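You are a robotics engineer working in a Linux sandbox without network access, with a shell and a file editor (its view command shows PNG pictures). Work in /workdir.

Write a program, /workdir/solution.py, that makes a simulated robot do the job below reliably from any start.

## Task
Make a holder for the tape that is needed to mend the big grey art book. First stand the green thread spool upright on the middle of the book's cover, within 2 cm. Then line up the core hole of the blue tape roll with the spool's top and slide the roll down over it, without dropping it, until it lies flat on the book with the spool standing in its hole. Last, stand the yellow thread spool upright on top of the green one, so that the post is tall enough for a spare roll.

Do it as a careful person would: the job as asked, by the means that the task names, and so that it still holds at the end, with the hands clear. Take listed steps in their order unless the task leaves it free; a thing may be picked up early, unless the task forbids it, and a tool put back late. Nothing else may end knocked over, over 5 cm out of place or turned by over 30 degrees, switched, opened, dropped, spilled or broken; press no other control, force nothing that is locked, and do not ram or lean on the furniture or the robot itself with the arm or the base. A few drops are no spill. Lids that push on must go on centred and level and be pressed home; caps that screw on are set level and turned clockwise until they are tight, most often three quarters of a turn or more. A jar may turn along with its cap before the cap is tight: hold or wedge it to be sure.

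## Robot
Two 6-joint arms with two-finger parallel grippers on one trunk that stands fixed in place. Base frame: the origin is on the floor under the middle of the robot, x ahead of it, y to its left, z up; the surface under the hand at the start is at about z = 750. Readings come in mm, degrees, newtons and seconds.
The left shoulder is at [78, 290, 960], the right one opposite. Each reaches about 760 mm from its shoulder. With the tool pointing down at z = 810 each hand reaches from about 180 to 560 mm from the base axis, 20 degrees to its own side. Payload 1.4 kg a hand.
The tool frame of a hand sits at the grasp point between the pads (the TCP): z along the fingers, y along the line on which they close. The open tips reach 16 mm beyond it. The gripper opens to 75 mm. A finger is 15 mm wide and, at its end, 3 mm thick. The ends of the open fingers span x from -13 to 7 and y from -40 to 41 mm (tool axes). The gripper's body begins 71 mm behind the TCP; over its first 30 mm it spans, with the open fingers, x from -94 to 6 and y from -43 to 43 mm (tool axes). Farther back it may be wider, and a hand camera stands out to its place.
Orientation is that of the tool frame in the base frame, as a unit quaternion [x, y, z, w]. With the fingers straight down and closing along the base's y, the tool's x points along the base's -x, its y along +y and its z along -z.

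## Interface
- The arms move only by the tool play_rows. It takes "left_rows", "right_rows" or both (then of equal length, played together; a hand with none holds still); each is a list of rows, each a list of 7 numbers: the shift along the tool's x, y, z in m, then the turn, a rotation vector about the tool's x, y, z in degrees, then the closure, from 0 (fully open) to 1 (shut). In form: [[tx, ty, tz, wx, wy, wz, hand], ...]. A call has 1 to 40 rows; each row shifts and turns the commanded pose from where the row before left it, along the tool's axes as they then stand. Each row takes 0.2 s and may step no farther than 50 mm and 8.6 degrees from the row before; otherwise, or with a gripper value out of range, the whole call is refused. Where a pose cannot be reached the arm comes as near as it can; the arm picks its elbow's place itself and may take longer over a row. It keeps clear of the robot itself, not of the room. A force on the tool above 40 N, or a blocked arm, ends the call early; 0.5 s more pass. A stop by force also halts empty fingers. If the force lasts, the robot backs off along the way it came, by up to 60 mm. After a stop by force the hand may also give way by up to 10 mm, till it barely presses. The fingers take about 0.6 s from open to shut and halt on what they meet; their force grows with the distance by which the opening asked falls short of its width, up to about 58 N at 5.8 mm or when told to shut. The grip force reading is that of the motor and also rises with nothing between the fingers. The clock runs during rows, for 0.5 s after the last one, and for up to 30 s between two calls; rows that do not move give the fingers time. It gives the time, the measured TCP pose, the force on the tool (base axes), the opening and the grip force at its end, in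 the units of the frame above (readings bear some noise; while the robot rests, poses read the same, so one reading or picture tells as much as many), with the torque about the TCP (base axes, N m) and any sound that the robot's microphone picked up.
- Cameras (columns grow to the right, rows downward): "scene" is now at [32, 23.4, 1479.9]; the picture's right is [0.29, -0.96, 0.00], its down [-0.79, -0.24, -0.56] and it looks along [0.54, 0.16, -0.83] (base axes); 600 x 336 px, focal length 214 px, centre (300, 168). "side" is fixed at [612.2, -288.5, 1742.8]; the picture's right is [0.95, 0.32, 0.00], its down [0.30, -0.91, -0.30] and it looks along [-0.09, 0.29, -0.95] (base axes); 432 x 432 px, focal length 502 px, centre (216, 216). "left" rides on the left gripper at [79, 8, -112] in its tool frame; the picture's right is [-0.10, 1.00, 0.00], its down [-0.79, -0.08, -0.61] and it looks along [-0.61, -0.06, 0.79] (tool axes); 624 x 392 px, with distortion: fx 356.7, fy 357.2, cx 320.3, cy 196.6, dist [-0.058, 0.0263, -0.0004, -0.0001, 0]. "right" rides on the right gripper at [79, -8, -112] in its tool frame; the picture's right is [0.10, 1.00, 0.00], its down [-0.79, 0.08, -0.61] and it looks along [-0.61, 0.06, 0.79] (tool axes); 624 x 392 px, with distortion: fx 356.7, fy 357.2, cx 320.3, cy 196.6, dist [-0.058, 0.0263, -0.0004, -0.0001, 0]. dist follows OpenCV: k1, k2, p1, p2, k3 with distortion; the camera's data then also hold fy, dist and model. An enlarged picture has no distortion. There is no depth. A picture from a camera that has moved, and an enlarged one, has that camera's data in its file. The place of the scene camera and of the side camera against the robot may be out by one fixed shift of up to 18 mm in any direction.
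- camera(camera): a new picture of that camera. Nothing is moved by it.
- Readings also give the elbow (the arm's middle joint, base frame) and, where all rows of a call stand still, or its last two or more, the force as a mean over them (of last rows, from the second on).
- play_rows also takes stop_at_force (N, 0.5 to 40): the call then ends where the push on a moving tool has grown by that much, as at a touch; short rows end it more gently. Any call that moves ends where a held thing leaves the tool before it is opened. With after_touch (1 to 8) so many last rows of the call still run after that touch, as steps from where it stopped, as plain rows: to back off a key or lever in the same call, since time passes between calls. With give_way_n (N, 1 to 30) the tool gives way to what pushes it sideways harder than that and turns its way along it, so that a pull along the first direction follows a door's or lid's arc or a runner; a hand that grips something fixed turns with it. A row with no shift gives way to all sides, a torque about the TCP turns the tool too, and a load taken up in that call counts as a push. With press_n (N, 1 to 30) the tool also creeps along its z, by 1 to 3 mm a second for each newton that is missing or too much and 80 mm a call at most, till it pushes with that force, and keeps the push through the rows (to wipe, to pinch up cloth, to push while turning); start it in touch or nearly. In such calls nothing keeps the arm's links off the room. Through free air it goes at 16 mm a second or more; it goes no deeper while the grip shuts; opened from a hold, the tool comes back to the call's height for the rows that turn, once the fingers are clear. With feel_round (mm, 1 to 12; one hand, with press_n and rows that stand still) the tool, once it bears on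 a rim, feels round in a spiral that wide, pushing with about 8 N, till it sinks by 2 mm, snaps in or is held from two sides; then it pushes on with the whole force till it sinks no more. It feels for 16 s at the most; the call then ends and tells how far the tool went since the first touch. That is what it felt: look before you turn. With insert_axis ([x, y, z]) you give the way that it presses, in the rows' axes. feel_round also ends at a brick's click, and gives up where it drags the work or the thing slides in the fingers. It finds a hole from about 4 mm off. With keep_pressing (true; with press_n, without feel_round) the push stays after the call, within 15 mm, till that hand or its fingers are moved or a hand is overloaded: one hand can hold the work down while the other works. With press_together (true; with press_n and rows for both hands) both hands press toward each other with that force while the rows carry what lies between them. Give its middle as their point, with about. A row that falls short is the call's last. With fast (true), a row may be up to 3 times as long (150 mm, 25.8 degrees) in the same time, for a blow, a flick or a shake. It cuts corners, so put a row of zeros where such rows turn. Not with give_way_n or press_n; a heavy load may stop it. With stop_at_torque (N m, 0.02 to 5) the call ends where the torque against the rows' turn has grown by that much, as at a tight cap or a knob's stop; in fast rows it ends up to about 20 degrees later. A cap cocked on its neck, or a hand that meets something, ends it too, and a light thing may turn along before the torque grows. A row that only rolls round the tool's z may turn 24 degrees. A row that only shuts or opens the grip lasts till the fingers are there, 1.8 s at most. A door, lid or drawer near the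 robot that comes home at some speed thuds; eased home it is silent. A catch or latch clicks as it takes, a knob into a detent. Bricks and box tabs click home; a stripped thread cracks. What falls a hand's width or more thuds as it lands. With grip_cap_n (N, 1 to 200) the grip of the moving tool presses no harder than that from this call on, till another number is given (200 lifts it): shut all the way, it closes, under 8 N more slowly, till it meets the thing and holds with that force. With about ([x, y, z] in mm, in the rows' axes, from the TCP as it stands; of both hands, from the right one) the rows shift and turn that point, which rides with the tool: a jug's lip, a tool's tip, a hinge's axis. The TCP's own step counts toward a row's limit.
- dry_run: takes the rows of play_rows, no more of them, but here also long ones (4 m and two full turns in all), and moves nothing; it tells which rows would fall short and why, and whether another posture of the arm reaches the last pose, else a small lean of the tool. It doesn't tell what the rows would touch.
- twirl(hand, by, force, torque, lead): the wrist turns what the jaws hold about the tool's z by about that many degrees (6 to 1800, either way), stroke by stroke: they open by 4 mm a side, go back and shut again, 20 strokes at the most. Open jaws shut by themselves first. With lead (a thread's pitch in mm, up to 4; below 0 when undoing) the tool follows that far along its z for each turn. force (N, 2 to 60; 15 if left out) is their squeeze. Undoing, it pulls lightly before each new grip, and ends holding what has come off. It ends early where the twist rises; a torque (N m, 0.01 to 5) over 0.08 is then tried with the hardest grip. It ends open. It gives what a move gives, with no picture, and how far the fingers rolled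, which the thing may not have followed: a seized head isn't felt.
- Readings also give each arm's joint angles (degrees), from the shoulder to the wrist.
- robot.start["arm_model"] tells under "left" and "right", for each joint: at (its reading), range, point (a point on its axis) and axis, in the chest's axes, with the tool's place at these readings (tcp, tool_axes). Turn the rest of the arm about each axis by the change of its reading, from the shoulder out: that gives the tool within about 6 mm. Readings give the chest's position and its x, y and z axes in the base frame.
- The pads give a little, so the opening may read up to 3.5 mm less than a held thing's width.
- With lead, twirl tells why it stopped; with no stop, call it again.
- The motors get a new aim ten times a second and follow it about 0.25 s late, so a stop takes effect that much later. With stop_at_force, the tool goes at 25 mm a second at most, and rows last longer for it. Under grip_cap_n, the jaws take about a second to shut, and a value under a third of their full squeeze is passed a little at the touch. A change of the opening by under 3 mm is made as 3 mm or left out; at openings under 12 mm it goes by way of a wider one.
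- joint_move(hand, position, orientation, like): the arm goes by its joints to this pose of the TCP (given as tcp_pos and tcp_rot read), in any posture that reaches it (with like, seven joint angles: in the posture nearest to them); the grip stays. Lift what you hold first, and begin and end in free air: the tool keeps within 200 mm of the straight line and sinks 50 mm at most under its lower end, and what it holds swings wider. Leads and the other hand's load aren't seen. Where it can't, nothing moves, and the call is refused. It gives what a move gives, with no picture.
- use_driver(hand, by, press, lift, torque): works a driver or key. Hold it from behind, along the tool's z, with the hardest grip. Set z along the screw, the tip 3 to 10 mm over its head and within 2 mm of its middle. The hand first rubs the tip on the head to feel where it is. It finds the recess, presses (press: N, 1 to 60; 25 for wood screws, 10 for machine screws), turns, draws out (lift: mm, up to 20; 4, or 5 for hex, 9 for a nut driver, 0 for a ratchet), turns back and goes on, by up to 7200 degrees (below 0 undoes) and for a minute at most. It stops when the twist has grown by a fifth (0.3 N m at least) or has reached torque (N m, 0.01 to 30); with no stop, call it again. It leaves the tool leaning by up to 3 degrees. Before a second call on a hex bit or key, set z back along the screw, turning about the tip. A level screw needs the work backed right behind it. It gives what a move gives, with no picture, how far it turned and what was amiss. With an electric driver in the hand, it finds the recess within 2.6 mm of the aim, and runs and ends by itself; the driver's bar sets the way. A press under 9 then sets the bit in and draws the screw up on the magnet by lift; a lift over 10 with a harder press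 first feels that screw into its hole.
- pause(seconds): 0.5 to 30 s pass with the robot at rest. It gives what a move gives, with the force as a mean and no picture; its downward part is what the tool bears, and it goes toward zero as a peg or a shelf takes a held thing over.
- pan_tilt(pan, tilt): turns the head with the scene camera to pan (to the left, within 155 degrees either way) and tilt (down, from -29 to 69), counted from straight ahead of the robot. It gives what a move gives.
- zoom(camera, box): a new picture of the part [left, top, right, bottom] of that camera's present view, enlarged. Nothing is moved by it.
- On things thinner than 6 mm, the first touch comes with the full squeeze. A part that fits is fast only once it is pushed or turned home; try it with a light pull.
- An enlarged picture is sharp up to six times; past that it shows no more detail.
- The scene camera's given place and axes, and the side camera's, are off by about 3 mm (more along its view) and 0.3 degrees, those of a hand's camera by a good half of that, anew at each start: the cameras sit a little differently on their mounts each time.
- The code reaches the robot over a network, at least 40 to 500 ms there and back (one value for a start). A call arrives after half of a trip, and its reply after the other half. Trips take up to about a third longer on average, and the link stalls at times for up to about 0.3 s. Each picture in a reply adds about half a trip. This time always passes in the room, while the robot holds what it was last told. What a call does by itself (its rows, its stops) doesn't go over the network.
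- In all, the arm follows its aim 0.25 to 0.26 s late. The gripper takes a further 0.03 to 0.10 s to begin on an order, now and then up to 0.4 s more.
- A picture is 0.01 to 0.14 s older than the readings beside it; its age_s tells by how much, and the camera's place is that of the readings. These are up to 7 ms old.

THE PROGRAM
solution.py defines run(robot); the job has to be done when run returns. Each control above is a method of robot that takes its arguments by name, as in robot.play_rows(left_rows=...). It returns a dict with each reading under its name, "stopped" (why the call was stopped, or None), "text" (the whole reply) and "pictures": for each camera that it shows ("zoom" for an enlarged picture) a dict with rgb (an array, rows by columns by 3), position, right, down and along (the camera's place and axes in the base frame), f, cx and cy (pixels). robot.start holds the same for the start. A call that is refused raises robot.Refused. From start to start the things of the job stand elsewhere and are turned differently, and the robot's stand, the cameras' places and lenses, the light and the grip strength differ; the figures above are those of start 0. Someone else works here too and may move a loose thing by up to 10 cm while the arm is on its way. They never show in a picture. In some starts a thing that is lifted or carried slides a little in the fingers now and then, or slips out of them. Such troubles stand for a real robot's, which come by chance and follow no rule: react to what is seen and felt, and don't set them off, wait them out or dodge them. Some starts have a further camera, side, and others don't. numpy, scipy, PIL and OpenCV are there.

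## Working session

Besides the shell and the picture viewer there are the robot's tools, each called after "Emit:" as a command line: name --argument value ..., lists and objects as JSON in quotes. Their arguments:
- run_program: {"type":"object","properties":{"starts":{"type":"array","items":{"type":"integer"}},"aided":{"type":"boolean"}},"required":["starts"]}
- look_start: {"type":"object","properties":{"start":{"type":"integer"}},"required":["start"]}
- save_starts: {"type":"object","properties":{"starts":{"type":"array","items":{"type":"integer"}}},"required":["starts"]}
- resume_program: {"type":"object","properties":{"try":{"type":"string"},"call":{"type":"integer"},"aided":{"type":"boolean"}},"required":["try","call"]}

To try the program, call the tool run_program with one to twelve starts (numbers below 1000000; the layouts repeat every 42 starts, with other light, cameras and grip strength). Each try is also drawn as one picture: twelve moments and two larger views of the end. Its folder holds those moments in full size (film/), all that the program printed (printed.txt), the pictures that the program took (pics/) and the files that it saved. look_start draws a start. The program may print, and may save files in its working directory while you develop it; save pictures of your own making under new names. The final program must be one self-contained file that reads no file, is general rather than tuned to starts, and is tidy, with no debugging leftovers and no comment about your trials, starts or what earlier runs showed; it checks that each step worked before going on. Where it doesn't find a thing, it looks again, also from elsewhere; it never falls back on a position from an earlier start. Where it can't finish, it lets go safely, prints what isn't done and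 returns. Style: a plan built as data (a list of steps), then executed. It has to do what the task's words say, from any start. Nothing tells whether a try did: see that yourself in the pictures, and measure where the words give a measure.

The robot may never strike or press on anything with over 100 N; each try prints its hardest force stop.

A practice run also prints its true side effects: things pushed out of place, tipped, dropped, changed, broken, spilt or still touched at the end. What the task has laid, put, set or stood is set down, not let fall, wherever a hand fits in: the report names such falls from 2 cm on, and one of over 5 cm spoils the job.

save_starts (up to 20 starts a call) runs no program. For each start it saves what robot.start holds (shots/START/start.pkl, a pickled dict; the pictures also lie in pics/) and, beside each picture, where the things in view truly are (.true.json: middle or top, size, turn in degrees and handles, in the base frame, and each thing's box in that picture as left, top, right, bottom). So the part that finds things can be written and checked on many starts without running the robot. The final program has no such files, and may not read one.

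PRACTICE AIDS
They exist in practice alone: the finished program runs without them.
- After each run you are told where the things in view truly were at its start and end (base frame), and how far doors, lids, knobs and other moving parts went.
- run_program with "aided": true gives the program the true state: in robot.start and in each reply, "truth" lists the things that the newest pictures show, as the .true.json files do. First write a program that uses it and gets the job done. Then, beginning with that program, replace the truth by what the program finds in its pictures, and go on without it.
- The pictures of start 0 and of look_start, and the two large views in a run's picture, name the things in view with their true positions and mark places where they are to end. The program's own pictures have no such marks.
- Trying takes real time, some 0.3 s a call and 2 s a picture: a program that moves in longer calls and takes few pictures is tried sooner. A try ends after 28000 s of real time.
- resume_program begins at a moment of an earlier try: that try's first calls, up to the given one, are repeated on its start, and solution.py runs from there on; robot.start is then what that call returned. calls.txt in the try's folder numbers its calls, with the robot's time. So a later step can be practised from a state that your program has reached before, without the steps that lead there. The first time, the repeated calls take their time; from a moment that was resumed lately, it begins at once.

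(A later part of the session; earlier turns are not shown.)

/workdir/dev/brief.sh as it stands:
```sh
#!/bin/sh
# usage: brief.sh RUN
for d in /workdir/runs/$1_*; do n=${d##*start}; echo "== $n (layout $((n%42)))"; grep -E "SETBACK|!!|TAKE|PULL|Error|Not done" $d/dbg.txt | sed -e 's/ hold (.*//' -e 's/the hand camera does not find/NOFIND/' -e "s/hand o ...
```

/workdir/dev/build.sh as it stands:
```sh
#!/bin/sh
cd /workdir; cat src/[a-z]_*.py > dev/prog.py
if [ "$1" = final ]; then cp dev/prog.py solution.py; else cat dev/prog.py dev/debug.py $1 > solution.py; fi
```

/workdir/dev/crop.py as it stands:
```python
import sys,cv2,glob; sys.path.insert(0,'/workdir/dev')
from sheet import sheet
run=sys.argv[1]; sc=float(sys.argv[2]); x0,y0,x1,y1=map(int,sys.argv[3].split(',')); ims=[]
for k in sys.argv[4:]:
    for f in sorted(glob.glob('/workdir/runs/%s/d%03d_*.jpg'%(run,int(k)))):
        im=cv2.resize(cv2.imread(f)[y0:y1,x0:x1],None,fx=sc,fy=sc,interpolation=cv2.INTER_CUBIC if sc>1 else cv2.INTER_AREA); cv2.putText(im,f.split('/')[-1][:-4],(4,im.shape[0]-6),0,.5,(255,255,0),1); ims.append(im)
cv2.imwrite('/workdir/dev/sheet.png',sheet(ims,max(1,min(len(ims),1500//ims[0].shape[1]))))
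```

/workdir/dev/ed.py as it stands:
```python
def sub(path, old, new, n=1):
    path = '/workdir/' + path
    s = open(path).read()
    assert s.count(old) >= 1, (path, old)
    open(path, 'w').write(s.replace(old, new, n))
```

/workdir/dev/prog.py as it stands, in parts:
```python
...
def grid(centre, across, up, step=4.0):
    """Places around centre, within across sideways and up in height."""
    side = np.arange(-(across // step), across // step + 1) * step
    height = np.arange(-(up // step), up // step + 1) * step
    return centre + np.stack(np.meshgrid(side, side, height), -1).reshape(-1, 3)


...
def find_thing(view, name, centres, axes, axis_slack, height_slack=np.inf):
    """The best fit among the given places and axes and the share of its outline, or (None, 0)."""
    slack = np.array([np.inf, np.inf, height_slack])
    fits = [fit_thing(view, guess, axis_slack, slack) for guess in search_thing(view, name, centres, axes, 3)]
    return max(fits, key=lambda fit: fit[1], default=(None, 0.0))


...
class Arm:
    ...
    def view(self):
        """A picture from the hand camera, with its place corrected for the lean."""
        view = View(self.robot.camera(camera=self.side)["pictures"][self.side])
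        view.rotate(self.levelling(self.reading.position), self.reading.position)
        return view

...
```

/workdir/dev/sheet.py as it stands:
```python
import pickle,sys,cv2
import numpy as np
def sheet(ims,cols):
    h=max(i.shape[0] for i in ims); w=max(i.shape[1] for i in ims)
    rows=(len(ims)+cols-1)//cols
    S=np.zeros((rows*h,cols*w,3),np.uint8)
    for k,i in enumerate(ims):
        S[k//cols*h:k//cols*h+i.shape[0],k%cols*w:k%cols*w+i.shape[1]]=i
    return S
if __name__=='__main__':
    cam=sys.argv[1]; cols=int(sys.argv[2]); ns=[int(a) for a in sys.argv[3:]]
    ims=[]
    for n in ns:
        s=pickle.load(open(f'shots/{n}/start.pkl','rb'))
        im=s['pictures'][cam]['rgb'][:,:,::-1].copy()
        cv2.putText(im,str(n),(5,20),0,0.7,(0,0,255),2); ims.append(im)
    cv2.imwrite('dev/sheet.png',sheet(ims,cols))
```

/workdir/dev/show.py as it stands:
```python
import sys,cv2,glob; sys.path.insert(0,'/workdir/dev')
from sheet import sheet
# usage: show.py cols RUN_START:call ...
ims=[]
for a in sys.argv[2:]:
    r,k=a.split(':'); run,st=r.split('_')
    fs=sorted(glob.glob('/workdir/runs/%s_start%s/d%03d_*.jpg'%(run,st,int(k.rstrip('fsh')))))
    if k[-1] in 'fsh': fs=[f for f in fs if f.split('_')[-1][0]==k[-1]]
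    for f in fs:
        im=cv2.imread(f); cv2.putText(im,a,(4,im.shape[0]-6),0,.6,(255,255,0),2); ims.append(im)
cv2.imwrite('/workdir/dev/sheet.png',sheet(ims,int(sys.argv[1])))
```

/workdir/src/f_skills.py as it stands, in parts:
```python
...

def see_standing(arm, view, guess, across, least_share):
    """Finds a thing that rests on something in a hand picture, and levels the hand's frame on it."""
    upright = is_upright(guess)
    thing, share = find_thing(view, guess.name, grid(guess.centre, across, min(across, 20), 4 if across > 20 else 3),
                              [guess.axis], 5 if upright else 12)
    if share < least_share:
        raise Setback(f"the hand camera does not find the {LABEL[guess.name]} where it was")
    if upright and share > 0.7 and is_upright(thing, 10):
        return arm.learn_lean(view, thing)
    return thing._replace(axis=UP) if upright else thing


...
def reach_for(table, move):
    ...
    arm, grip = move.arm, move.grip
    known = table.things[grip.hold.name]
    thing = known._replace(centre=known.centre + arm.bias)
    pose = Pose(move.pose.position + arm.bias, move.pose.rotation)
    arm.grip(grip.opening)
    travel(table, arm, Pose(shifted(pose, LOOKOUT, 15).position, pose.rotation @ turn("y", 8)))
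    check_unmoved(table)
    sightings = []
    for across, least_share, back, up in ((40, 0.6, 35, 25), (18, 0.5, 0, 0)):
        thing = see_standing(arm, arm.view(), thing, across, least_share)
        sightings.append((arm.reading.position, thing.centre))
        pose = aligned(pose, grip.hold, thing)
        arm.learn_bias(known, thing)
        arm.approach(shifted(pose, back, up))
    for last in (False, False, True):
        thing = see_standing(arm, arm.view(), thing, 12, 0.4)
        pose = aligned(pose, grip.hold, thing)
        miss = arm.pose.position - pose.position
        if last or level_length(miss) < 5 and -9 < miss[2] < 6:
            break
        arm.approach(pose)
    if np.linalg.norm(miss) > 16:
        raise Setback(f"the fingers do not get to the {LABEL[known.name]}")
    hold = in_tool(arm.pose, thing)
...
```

View /workdir/dev/sheet.png

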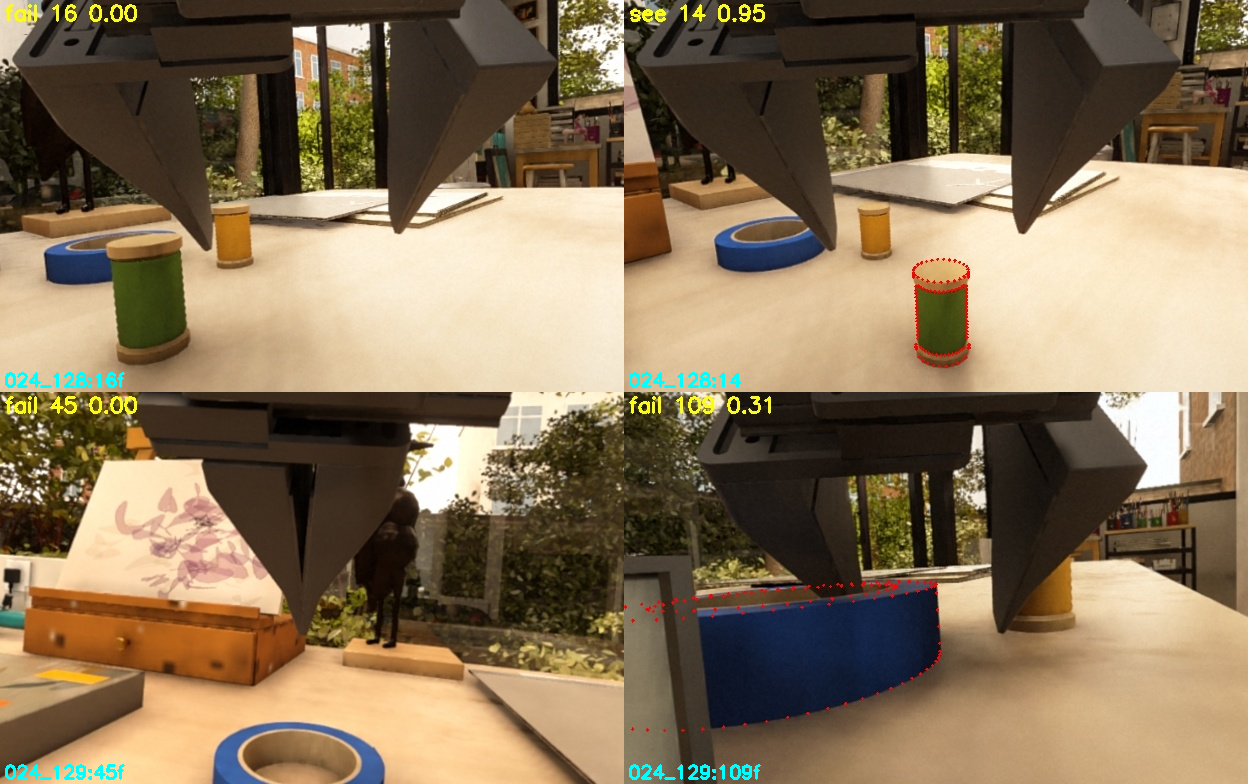

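```bash
cd /workdir/dev && python3 - <<'E'
from ed import sub
sub('src/f_skills.py', """    thing, share = find_thing(view, guess.name, grid(guess.centre, across, min(across, 20), 4 if across > 20 else 3),
                              [guess.axis], 5 if upright else 12)
""", """    places = grid(guess.centre, doubt, doubt, 4 if doubt > 20 else 3)
    thing, share = find_thing(view, guess.name, places, [guess.axis], 5 if upright else 12)
""")
sub('src/f_skills.py', "def see_standing(arm, view, guess, across, least_share)", "def see_standing(arm, view, guess, doubt, least_share)")
sub('src/f_skills.py', """    for across, least_share, back, up in ((40, 0.6, 35, 25), (18, 0.5, 0, 0)):
        thing = see_standing(arm, arm.view(), thing, across, least_share)""", """    for doubt, least_share, back, up in ((44, 0.55, 35, 25), (18, 0.45, 0, 0)):
        thing = see_standing(arm, arm.view(), thing, doubt, least_share)""")
sub('src/f_skills.py', "thing, 12, 0.4)", "thing, 12, 0.25)")
E
cd /workdir && sh dev/build.sh
```

```text
(no output)
```

Emit:
run_program --starts '[173,174,176,178,179,180,182,183,187,188,191,192]'

```text
start 173: the program ran to its end; ended at 223 s after 185 calls; force stops 0; side effects: none; picture: runs/025_start173/film.png
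truly, at the start (base frame, mm): thread spool middle [570.0, -104.0, 777.0], turned 9.0 degrees; art book middle [637.0, 168.0, 768.0], turned 175.0 degrees; masking tape middle [716.0, -125.0, 762.0], turned -116.0 degrees; thread spool middle [572.0, -190.0, 777.0], turned 147.0 degrees
truly, at the end (base frame, mm): thread spool middle [637.0, 160.0, 813.0], turned 32.0 degrees; art book middle [637.0, 168.0, 768.0], turned 175.0 degrees; masking tape middle [636.0, 152.0, 798.0], turned -80.0 degrees; thread spool middle [631.0, 161.0, 867.0], turned -150.0 degrees
truly, parts that move: table easel drawer slides from 0 (shut) to 150 (open) mm: 0 at the start, 0 to 0 on the way, 0 at the end; paint dryer power switch turns from 0 (shut) to 50 (open) degrees: -0 at the start, -0 to -0 on the way, -0 at the end
The tape holder stands.

start 174: the program ran to its end; ended at 151 s after 122 calls; force stops 0; side effects: none; picture: runs/025_start174/film.png
truly, at the start (base frame, mm): thread spool middle [578.0, -164.0, 777.0], turned -111.0 degrees; art book middle [603.0, 59.0, 768.0], turned -173.0 degrees; masking tape middle [579.0, -323.0, 762.0], turned 66.0 degrees; thread spool middle [397.0, -222.0, 777.0], turned -81.0 degrees
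truly, at the end (base frame, mm): thread spool middle [606.0, 50.0, 813.0], turned -63.0 degrees; art book middle [603.0, 59.0, 768.0], turned -173.0 degrees; masking tape middle [612.0, 44.0, 798.0], turned 82.0 degrees; thread spool middle [609.0, 48.0, 867.0], turned -51.0 degrees
truly, parts that move: table easel drawer slides from 0 (shut) to 150 (open) mm: 0 at the start, 0 to 0 on the way, 0 at the end; paint dryer power switch turns from 0 (shut) to 50 (open) degrees: -0 at the start, -0 to -0 on the way, -0 at the end
The tape holder stands.

start 176: the program ran to its end; ended at 125 s after 103 calls; force stops 0; side effects: none; picture: runs/025_start176/film.png
truly, at the start (base frame, mm): thread spool middle [466.0, -150.0, 777.0], turned 65.0 degrees; art book middle [582.0, 64.0, 768.0], turned 8.0 degrees; masking tape middle [691.0, -243.0, 762.0], turned -98.0 degrees; thread spool middle [500.0, -302.0, 777.0], turned -133.0 degrees
truly, at the end (base frame, mm): thread spool middle [581.0, 56.0, 813.0], turned 105.0 degrees; art book middle [582.0, 64.0, 768.0], turned 8.0 degrees; masking tape middle [587.0, 51.0, 798.0], turned -74.0 degrees; thread spool middle [580.0, 55.0, 867.0], turned -100.0 degrees
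truly, parts that move: table easel drawer slides from 0 (shut) to 150 (open) mm: 0 at the start, 0 to 0 on the way, 0 at the end
The tape holder stands.

start 178: the program ran to its end; ended at 144 s after 106 calls; force stops 0; side effects: none; picture: runs/025_start178/film.png
truly, at the start (base frame, mm): thread spool middle [522.0, 49.0, 777.0], turned -17.0 degrees; art book middle [372.0, 255.0, 768.0], turned -4.0 degrees; masking tape middle [641.0, -46.0, 762.0], turned -115.0 degrees; thread spool middle [376.0, -202.0, 777.0], turned -133.0 degrees
truly, at the end (base frame, mm): thread spool middle [375.0, 253.0, 813.0], turned -30.0 degrees; art book middle [372.0, 255.0, 768.0], turned -4.0 degrees; masking tape middle [383.0, 246.0, 798.0], turned -91.0 degrees; thread spool middle [376.0, 251.0, 867.0], turned -51.0 degrees; blank watercolour board middle [565.0, 455.0, 751.0], turned -90.0 degrees
truly, parts that move: table easel drawer slides from 0 (shut) to 150 (open) mm: 0 at the start, 0 to 0 on the way, 0 at the end
The tape holder stands.

start 179: the program ran to its end; ended at 180 s after 137 calls; force stops 0; side effects: none; picture: runs/025_start179/film.png
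truly, at the start (base frame, mm): thread spool middle [498.0, -131.0, 777.0], turned -18.0 degrees; art book middle [638.0, 108.0, 768.0], turned -176.0 degrees; masking tape middle [698.0, -256.0, 762.0], turned 116.0 degrees; thread spool middle [474.0, -214.0, 777.0], turned -68.0 degrees
truly, at the end (base frame, mm): thread spool middle [645.0, 112.0, 813.0], turned 1.0 degrees; art book middle [638.0, 108.0, 768.0], turned -176.0 degrees; masking tape middle [645.0, 122.0, 798.0], turned -176.0 degrees; thread spool middle [640.0, 113.0, 867.0], turned -39.0 degrees
truly, parts that move: table easel drawer slides from 0 (shut) to 150 (open) mm: 0 at the start, 0 to 0 on the way, 0 at the end; paint dryer power switch turns from 0 (shut) to 50 (open) degrees: -0 at the start, -0 to -0 on the way, -0 at the end
The tape holder stands.

start 180: the program ran to its end; ended at 277 s after 168 calls; force stops 0; side effects: none; picture: runs/025_start180/film.png
truly, at the start (base frame, mm): thread spool middle [537.0, -82.0, 777.0], turned 88.0 degrees; art book middle [661.0, 164.0, 768.0], turned 10.0 degrees; masking tape middle [681.0, -81.0, 762.0], turned -97.0 degrees; thread spool middle [493.0, -204.0, 777.0], turned -11.0 degrees
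truly, at the end (base frame, mm): thread spool middle [662.0, 160.0, 813.0], turned 107.0 degrees; art book middle [661.0, 164.0, 768.0], turned 10.0 degrees; masking tape middle [664.0, 169.0, 798.0], turned -24.0 degrees; thread spool middle [662.0, 159.0, 867.0], turned 28.0 degrees
truly, parts that move: table easel drawer slides from 0 (shut) to 150 (open) mm: 0 at the start, 0 to 0 on the way, 0 at the end; paint dryer power switch turns from 0 (shut) to 50 (open) degrees: -0 at the start, -0 to -0 on the way, -0 at the end
The tape holder stands.

start 182: the program ran to its end; ended at 231 s after 181 calls; force stops 0; side effects: none; picture: runs/025_start182/film.png
truly, at the start (base frame, mm): thread spool middle [481.0, 30.0, 777.0], turned 95.0 degrees; art book middle [698.0, 213.0, 768.0], turned 82.0 degrees; masking tape middle [688.0, -103.0, 762.0], turned -165.0 degrees; thread spool middle [575.0, -182.0, 777.0], turned 79.0 degrees
truly, at the end (base frame, mm): thread spool middle [699.0, 208.0, 813.0], turned 121.0 degrees; art book middle [698.0, 213.0, 768.0], turned 82.0 degrees; masking tape middle [695.0, 201.0, 798.0], turned -148.0 degrees; thread spool middle [695.0, 207.0, 867.0], turned 143.0 degrees
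truly, parts that move: table easel drawer slides from 0 (shut) to 150 (open) mm: 0 at the start, 0 to 0 on the way, 0 at the end
The tape holder stands.

start 183: the program ran to its end; ended at 293 s after 183 calls; force stops 0; side effects: none; picture: runs/025_start183/film.png
truly, at the start (base frame, mm): thread spool middle [597.0, -68.0, 777.0], turned -68.0 degrees; art book middle [597.0, 158.0, 768.0], turned -9.0 degrees; masking tape middle [712.0, -106.0, 762.0], turned -110.0 degrees; thread spool middle [581.0, -275.0, 777.0], turned -112.0 degrees
truly, at the end (base frame, mm): thread spool middle [597.0, 154.0, 813.0], turned -62.0 degrees; art book middle [597.0, 158.0, 768.0], turned -9.0 degrees; masking tape middle [597.0, 146.0, 798.0], turned -55.0 degrees; thread spool middle [595.0, 155.0, 867.0], turned -47.0 degrees
truly, parts that move: table easel drawer slides from 0 (shut) to 150 (open) mm: 0 at the start, 0 to 0 on the way, 0 at the end
The tape holder stands.

start 187: the program ran to its end; ended at 301 s after 220 calls; force stops 0; side effects: none; picture: runs/025_start187/film.png
truly, at the start (base frame, mm): thread spool middle [636.0, -105.0, 777.0], turned 7.0 degrees; art book middle [656.0, 108.0, 768.0], turned -70.0 degrees; masking tape middle [677.0, -215.0, 762.0], turned 68.0 degrees; thread spool middle [508.0, -204.0, 777.0], turned 115.0 degrees
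truly, at the end (base frame, mm): thread spool middle [654.0, 107.0, 813.0], turned -24.0 degrees; art book middle [656.0, 108.0, 768.0], turned -70.0 degrees; masking tape middle [655.0, 98.0, 798.0], turned 72.0 degrees; thread spool middle [660.0, 104.0, 867.0], turned 177.0 degrees
truly, parts that move: table easel drawer slides from 0 (shut) to 150 (open) mm: 0 at the start, 0 to 0 on the way, 0 at the end
The tape holder stands.

start 188: the program ran to its end; ended at 212 s after 168 calls; force stops 0; side effects: none; picture: runs/025_start188/film.png
truly, at the start (base frame, mm): thread spool middle [482.0, -53.0, 777.0], turned -93.0 degrees; art book middle [648.0, 117.0, 768.0], turned 89.0 degrees; masking tape middle [730.0, -268.0, 762.0], turned -21.0 degrees; thread spool middle [441.0, -211.0, 777.0], turned -34.0 degrees
truly, at the end (base frame, mm): thread spool middle [649.0, 112.0, 813.0], turned -41.0 degrees; art book middle [648.0, 117.0, 768.0], turned 89.0 degrees; masking tape middle [647.0, 104.0, 798.0], turned 18.0 degrees; thread spool middle [650.0, 112.0, 867.0], turned 1.0 degrees
truly, parts that move: table easel drawer slides from 0 (shut) to 150 (open) mm: 0 at the start, 0 to 0 on the way, 0 at the end; paint dryer power switch turns from 0 (shut) to 50 (open) degrees: -0 at the start, -0 to -0 on the way, -0 at the end
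The tape holder stands.

start 191: the program ran to its end; ended at 267 s after 175 calls; force stops 0; side effects: none; picture: runs/025_start191/film.png
truly, at the start (base frame, mm): thread spool middle [483.0, -97.0, 777.0], turned 88.0 degrees; art book middle [683.0, 96.0, 768.0], turned 98.0 degrees; masking tape middle [763.0, -229.0, 762.0], turned 21.0 degrees; thread spool middle [553.0, -263.0, 777.0], turned 59.0 degrees
truly, at the end (base frame, mm): thread spool middle [678.0, 87.0, 813.0], turned 109.0 degrees; art book middle [683.0, 96.0, 768.0], turned 98.0 degrees; masking tape middle [674.0, 79.0, 798.0], turned 50.0 degrees; thread spool middle [675.0, 87.0, 867.0], turned 121.0 degrees
truly, parts that move: table easel drawer slides from 0 (shut) to 150 (open) mm: 0 at the start, 0 to 0 on the way, 0 at the end; paint dryer power switch turns from 0 (shut) to 50 (open) degrees: -0 at the start, -0 to -0 on the way, -0 at the end
The tape holder stands.

start 192: the program ran to its end; ended at 151 s after 138 calls; force stops 0; side effects: none; picture: runs/025_start192/film.png
truly, at the start (base frame, mm): thread spool middle [649.0, 9.0, 777.0], turned -154.0 degrees; art book middle [587.0, 241.0, 768.0], turned 92.0 degrees; masking tape middle [639.0, -133.0, 762.0], turned -73.0 degrees; thread spool middle [521.0, -65.0, 777.0], turned 37.0 degrees
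truly, at the end (base frame, mm): thread spool middle [591.0, 239.0, 813.0], turned -139.0 degrees; art book middle [587.0, 241.0, 768.0], turned 92.0 degrees; masking tape middle [594.0, 246.0, 798.0], turned 17.0 degrees; thread spool middle [588.0, 237.0, 867.0], turned 75.0 degrees
truly, parts that move: table easel drawer slides from 0 (shut) to 150 (open) mm: 0 at the start, 0 to 0 on the way, 0 at the end; paint dryer power switch turns from 0 (shut) to 50 (open) degrees: -0 at the start, -0 to -0 on the way, -0 at the end
The tape holder stands.
```

```bash
cd /workdir; sh dev/brief.sh 025 | grep -v -E "TAKE|PULL"
```

```text
== 173 (layout 5)
== 174 (layout 6)
#16 SETBACK the green spool has been moved
== 176 (layout 8)
== 178 (layout 10)
== 179 (layout 11)
#119 SETBACK NOFIND the green spool under the yellow spool
== 180 (layout 12)
#44 SETBACK NOFIND the tape roll where it was
== 182 (layout 14)
#80 SETBACK NOFIND the tape roll where it was
== 183 (layout 15)
== 187 (layout 19)
#45 SETBACK the green spool has been moved
== 188 (layout 20)
#129 SETBACK NOFIND the green spool under the yellow spool
#146 SETBACK something is in the way of the yellow spool
== 191 (layout 23)
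#44 SETBACK the tape roll has been moved
== 192 (layout 24)
```

```bash
cd /workdir && sed -n '/PUT yellow.*GOAL/,$p' runs/025_start188/dbg.txt | grep -v "book sides" | cut -c1-140; echo; sed -n '/PUT yellow.*GOAL/,$p' runs/025_start179/dbg.txt | grep -v "book sides" | cut -c1-140 | head -24
```

```text
#124 PUT yellow (653.9 104.5 870.9) bias (-0.2 4.8 3.9) GOAL
   #125 l n16 at (581.8 193.7 889.0) lag (-2.9 -1.9 -14.2) d343 F (-0.7 -0.9 -3.3) w29.6/58 
  #126 refresh False
  #127 held yellow s0.77 rel (-5.6 1.0 -2.9) tilt (0.2 0.2) 
  #127 see tape s0.85 moved (-1.0 4.8 -3.7) rel (85.5 -72.5 -86.3) lean (0.6 1.5 2.5)
   #128 l n8 at (661.0 111.3 894.6) lag (-0.5 -2.3 3.5) d444 F (-12.3 -0.3 0.4) w29.6/58 
  #129 held yellow s0.77 rel (-5.4 0.2 -2.6) tilt (-1.2 -0.3) 
#129 SETBACK the hand camera does not find the green spool under the yellow spool
   #130 l n3 at (658.6 113.4 914.3) lag (-3.4 -1.1 -16.8) d455 F (0.0 0.9 -3.7) w29.6/58 
#130 PUT yellow (653.9 104.5 870.9) bias (-0.2 9.7 0.2) GOAL
   #131 l n6 at (581.7 200.0 890.0) lag (-1.8 -1.1 -8.6) d357 F (8.8 -1.1 -1.1) w29.6/58 
  #132 refresh False
  #133 held yellow s0.80 rel (-6.6 1.1 -5.1) tilt (12.5 -1.1) 
  #133 see tape s0.86 moved (0.7 -0.1 -0.8) rel (86.6 -79.8 -88.1) lean (0.9 1.6 2.5)
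   #134 l n8 at (658.5 114.2 891.9) lag (-3.1 0.5 -1.8) d409 F (-8.6 -0.2 1.1) w29.6/58 
  #135 held yellow s0.67 rel (-5.5 0.2 -3.9) tilt (-9.1 -0.0) 
  #135 below s0.45 moved (-3.1 -1.3 1.3) MISS (5.9 3.1 16.8)
   #136 l n2 at (654.2 113.9 885.0) lag (0.2 2.0 2.9) d400 F (4.8 0.5 0.2) w29.6/57 
  #137 held yellow s0.68 rel (-5.7 0.1 -4.7) tilt (-10.3 -0.1) 
  #137 below s0.60 moved (1.0 -0.1 -0.2) MISS (1.2 1.5 9.3)
   #138 l n1 at (651.5 112.0 881.7) lag (0.9 0.9 3.6) d397 F (2.7 0.2 0.6) w29.6/58 
  #139 held yellow s0.67 rel (-5.3 0.3 -4.1) tilt (-11.1 -0.1) 
  #139 below s0.64 moved (0.3 -0.1 -0.4) MISS (-0.3 -0.8 7.1)
  touch, expected at 874.6
   #140 l n1 at (651.7 111.9 881.3) lag (1.2 0.9 6.2) d397 F (-0.5 1.4 1.8) w29.6/58 
   #141 l n1 at (652.1 111.8 878.5) lag (1.6 0.9 6.4) d396 F (-0.4 0.6 3.0) w29.6/58 
   #142 l n1 at (653.2 112.1 878.4) lag (2.5 1.5 9.3) d396 F (-0.2 0.2 3.4) w29.6/58 
   #143 l n1 at (653.7 111.6 878.6) lag (3.2 1.2 12.5) d396 F (-0.0 0.1 3.2) w29.6/58 
   #144 l n1 at (655.4 111.5 878.6) lag (4.8 1.6 15.5) d395 F (-0.3 -0.1 3.8) w29.6/59 
   #145 l n1 at (656.1 111.3 878.7) lag (5.5 1.6 18.6) d395 F (-2.6 0.0 4.1) w29.6/58 
   #146 l n1 at (657.6 110.6 878.6) lag (7.2 1.4 21.5) d395 F (-2.5 0.6 4.4) w29.6/58 
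#146 SETBACK something is in the way of the yellow spool
   #147 l n3 at (647.2 114.2 879.4) lag (-3.8 1.7 -17.7) d400 F (-3.2 0.0 -2.5) w29.6/58 
#147 PUT yellow (653.9 104.5 870.9) bias (0.4 9.4 -0.6) GOAL
   #148 l n5 at (587.7 199.9 908.3) lag (2.8 -0.0 -8.8) d363 F (8.0 -0.4 -1.3) w29.6/58 
   #149 l n1 at (588.2 199.8 903.0) lag (3.3 -0.0 4.7) d357 F (-0.1 -0.5 2.9) w29.6/58 
  #150 refresh False
  #151 held yellow s0.77 rel (-5.7 1.0 -3.1) tilt (-0.2 -0.0) 
  #151 see tape s0.86 moved (-1.0 0.4 -0.5) rel (79.0 -80.5 -101.6) lean (0.8 1.3 2.5)
   #152 l n8 at (655.9 114.8 889.4) lag (-0.2 1.7 4.2) d437 F (-11.8 0.8 0.5) w29.6/58 
  #153 held yellow s0.73 rel (-5.8 0.2 -3.4) tilt (-1.4 -0.4) 
  #153 below s0.55 moved (1.0 -2.9 0.3) MISS (-3.9 4.2 15.9)
   #154 l n2 at (656.2 111.0 876.4) lag (-1.2 2.3 0.1) d437 F (-9.9 -0.3 1.4) w29.6/58 
  #155 held yellow s0.70 rel (-6.2 0.3 -2.5) tilt (0.2 -0.5) 
  #155 below s0.79 moved (-1.2 0.1 1.0) MISS (-2.5 0.8 2.8)
  touch, expected at 873.6
   #156 l n1 at (657.3 110.5 877.6) lag (0.0 2.2 4.3) d437 F (-4.9 1.0 1.2) w29.6/58 
   #157 l n1 at (658.7 110.2 876.6) lag (1.4 2.3 6.3) d436 F (3.4 0.8 1.6) w29.6/58 
   #158 l n1 at (658.7 110.3 874.8) lag (1.4 2.4 7.5) d436 F (0.2 0.6 1.8) w29.6/58 
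   #159 l n1 at (659.5 109.9 874.1) lag (2.3 2.3 9.8) d435 F (1.2 0.9 2.6) w29.6/58 
  #160 held yellow s0.72 rel (-5.8 0.4 -3.1) tilt (-1.5 -0.5) 
  #160 below s0.74 moved (-0.3 0.4 -0.4) MISS (2.5 0.4 0.4)
#160 LETGO
   #161 l n2 at (658.8 109.9 872.0) lag (1.6 2.1 7.7) d435 F (0.1 0.4 0.8) w66.4/0 
   #162 l n6 at (656.6 110.6 934.3) lag (-0.7 2.1 -15.0) d457 F (-5.0 0.7 -4.4) w66.4/0 
   #163 l n20 at (199.5 518.1 996.7) lag (-1.9 -0.6 -3.3) d370 F (-4.0 -0.8 -3.1) w66.4/0 
#168 SURVEY book (652.2 110.2 789.7 89.3) green (2.1 -5.9 27.0) yellow (3.3 -5.7 80.9) tape (-0.8 -14.3 12.6)
The tape holder stands.

#114 PUT yellow (655.0 126.6 867.3) bias (-3.3 -7.3 -1.0) GOAL
   #115 l n16 at (583.2 208.2 884.1) lag (-3.2 0.2 -10.1) d370 F (-3.1 -0.4 -2.6) w30.4/58 
  #116 refresh False
  #117 held yellow s0.70 rel (-8.5 2.1 -3.0) tilt (2.1 -0.6) 
  #117 see tape s0.89 moved (-3.3 -6.3 -7.6) rel (77.1 -72.6 -93.5) lean (2.3 -2.4 -1.1)
   #118 l n9 at (658.3 113.2 883.8) lag (-1.1 3.6 4.7) d460 F (-9.8 0.3 0.5) w30.4/58 
  #119 held yellow s0.77 rel (-6.6 -0.6 -2.8) tilt (-2.5 -0.2) 
#119 SETBACK the hand camera does not find the green spool under the yellow spool
   #120 l n3 at (655.1 113.5 902.9) lag (-4.3 2.9 -16.2) d470 F (-5.8 0.5 -2.8) w30.4/58 
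#120 PUT yellow (655.0 126.6 867.3) bias (-7.7 -12.9 -8.6) GOAL
   #121 l n6 at (578.2 202.7 881.4) lag (-1.1 1.3 -4.8) d375 F (7.8 -0.2 -0.9) w30.4/58 
  #122 refresh False
  #123 held yellow s0.78 rel (-6.8 0.2 -2.7) tilt (1.7 1.3) 
  #123 see tape s0.87 moved (0.2 1.8 1.0) rel (82.1 -63.6 -89.8) lean (2.2 -2.5 -1.1)
   #124 l n8 at (654.0 116.6 884.3) lag (-2.4 3.6 4.7) d462 F (-9.1 0.3 -1.0) w30.4/58 
  #125 held yellow s0.73 rel (-6.8 0.0 -2.7) tilt (-0.5 -1.0) 
  #125 below s0.48 moved (0.2 -2.5 0.9) MISS (-1.2 5.9 21.0)
   #126 l n2 at (654.6 110.3 874.8) lag (0.3 3.7 9.2) d459 F (-1.0 -0.2 1.8) w30.4/58 
  #127 held yellow s0.70 rel (-6.8 0.3 -2.9) tilt (-1.1 -1.0) 
  #127 below s0.64 moved (-0.9 0.4 0.2) MISS (2.4 0.1 11.1)
   #128 l n1 at (649.8 111.4 865.1) lag (-0.7 3.3 2.4) d454 F (7.3 0.4 -0.1) w30.4/58 
  #129 held yellow s0.72 rel (-7.1 -0.2 -2.8) tilt (-1.9 -0.9) 
  #129 below s0.88 moved (-1.3 0.1 1.2) MISS (-1.2 -1.0 0.3)
#129 LETGO
```

```bash
cd /workdir && python3 dev/show.py 2 025_188:129f 025_179:119f 025_180:44f 025_182:80f
```

```text
(no output)
```

View /workdir/dev/sheet.png

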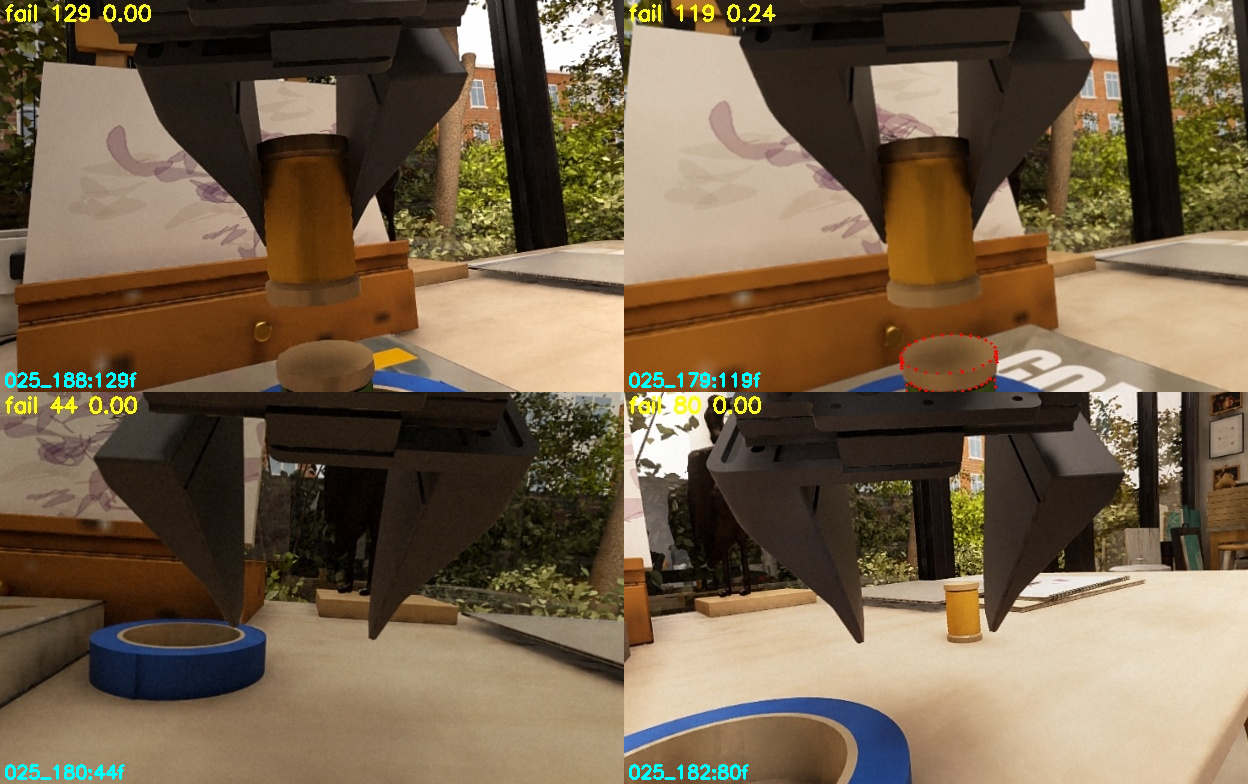

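```bash
cd /workdir && python3 dev/crop.py 025_start188 2.0 200,110,420,392 127 129 133 135 151 153; grep -h "held [yg]" runs/02[345]_*/dbg.txt | awk '{print $3, $4}' | sort | uniq -c | awk '{printf "%s:%s:%s ", substr($2,1,1),$3,$1}'; echo; grep "held" runs/02[0345]_*/dbg.txt | sed 's/[()]/ /g' | awk '{if ($11>4||$11<-4||$12>4||$12<-4) print}' | cut -c1-140
```

```text
g:s0.63:1 g:s0.65:1 g:s0.70:1 g:s0.72:1 g:s0.73:2 g:s0.77:1 g:s0.78:3 g:s0.80:1 g:s0.82:2 g:s0.83:1 g:s0.85:1 g:s0.87:1 g:s0.88:4 g:s0.90:7 g:s0.92:4 g:s0.93:7 g:s0.95:10 g:s0.97:8 g:s0.98:7 g:s1.00:7 y:s0.53:1 y:s0.55:2 y:s0.57:2 y:s0.58:2 y:s0.60:3 y:s0.62:1 y:s0.63:5 y:s0.65:5 y:s0.67:7 y:s0.68:8 y:s0.70:17 y:s0.72:16 y:s0.73:8 y:s0.75:5 y:s0.77:13 y:s0.78:11 y:s0.80:9 y:s0.82:10 y:s0.83:18 y:s0.85:13 y:s0.87:6 y:s0.88:11 y:s0.90:2 y:s0.92:5 y:s0.93:1 y:s0.97:3 y:s0.98:1 y:s1.00:2 
runs/020_start18/dbg.txt:  #159 held yellow s0.72 rel  -7.5 -0.7 -1.6  tilt  -4.8 0.2  
runs/020_start9/dbg.txt:  #115 held yellow s0.73 rel  -5.2 -1.5 -1.6  tilt  7.2 1.0  
runs/020_start9/dbg.txt:  #120 held yellow s0.62 rel  -6.4 0.4 -0.4  tilt  -5.5 -1.5  
runs/020_start9/dbg.txt:  #122 held yellow s0.65 rel  -5.7 -0.2 -1.0  tilt  -4.4 -1.2  
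runs/023_start133/dbg.txt:  #24 held green s0.77 rel  -4.7 2.1 -4.5  tilt  4.8 -0.7  
runs/023_start143/dbg.txt:  #145 held yellow s0.72 rel  -5.9 1.4 -1.9  tilt  4.7 -0.6  
runs/023_start152/dbg.txt:  #127 held yellow s0.70 rel  -6.3 -1.9 -2.1  tilt  4.4 0.4  
runs/023_start161/dbg.txt:  #120 held yellow s0.70 rel  -5.3 1.5 -1.6  tilt  4.1 0.2  
runs/023_start161/dbg.txt:  #123 held yellow s0.65 rel  -6.6 1.3 -0.2  tilt  -7.1 1.5  
runs/024_start128/dbg.txt:  #173 held yellow s0.70 rel  1.7 1.3 -2.6  tilt  11.7 1.7  
runs/024_start128/dbg.txt:  #176 held yellow s0.68 rel  -0.6 2.0 -0.2  tilt  -10.1 1.2  
runs/025_start173/dbg.txt:  #170 held yellow s0.70 rel  -7.9 1.0 -4.6  tilt  18.6 -0.5  
runs/025_start173/dbg.txt:  #172 held yellow s0.77 rel  -5.4 1.0 -3.3  tilt  15.4 -0.3  
runs/025_start176/dbg.txt:  #89 held yellow s0.73 rel  -7.9 0.6 -1.3  tilt  4.9 0.9  
runs/025_start180/dbg.txt:  #155 held yellow s0.72 rel  -5.6 -0.5 -4.3  tilt  4.7 1.0  
runs/025_start180/dbg.txt:  #157 held yellow s0.73 rel  -5.9 -1.0 -4.3  tilt  5.8 1.0  
runs/025_start180/dbg.txt:  #160 held yellow s0.77 rel  -5.9 -1.2 -4.2  tilt  6.8 0.9  
runs/025_start182/dbg.txt:  #26 held green s1.00 rel  -3.8 -0.1 -4.6  tilt  5.0 -0.7  
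runs/025_start187/dbg.txt:  #195 held yellow s0.68 rel  -4.8 2.0 -6.1  tilt  13.6 0.0  
runs/025_start187/dbg.txt:  #197 held yellow s0.70 rel  -4.8 2.1 -4.6  tilt  9.4 0.2  
runs/025_start187/dbg.txt:  #212 held yellow s0.67 rel  -4.8 2.1 -6.3  tilt  12.8 0.3  
runs/025_start188/dbg.txt:  #124 held yellow s0.68 rel  -7.2 0.0 -2.6  tilt  6.4 -0.2  
runs/025_start188/dbg.txt:  #133 held yellow s0.80 rel  -6.6 1.1 -5.1  tilt  12.5 -1.1  
runs/025_start188/dbg.txt:  #135 held yellow s0.67 rel  -5.5 0.2 -3.9  tilt  -9.1 -0.0  
runs/025_start188/dbg.txt:  #137 held yellow s0.68 rel  -5.7 0.1 -4.7  tilt  -10.3 -0.1  
runs/025_start188/dbg.txt:  #139 held yellow s0.67 rel  -5.3 0.3 -4.1  tilt  -11.1 -0.1  
runs/025_start191/dbg.txt:  #158 held yellow s0.57 rel  -5.6 0.2 -0.0  tilt  4.6 0.4  
```

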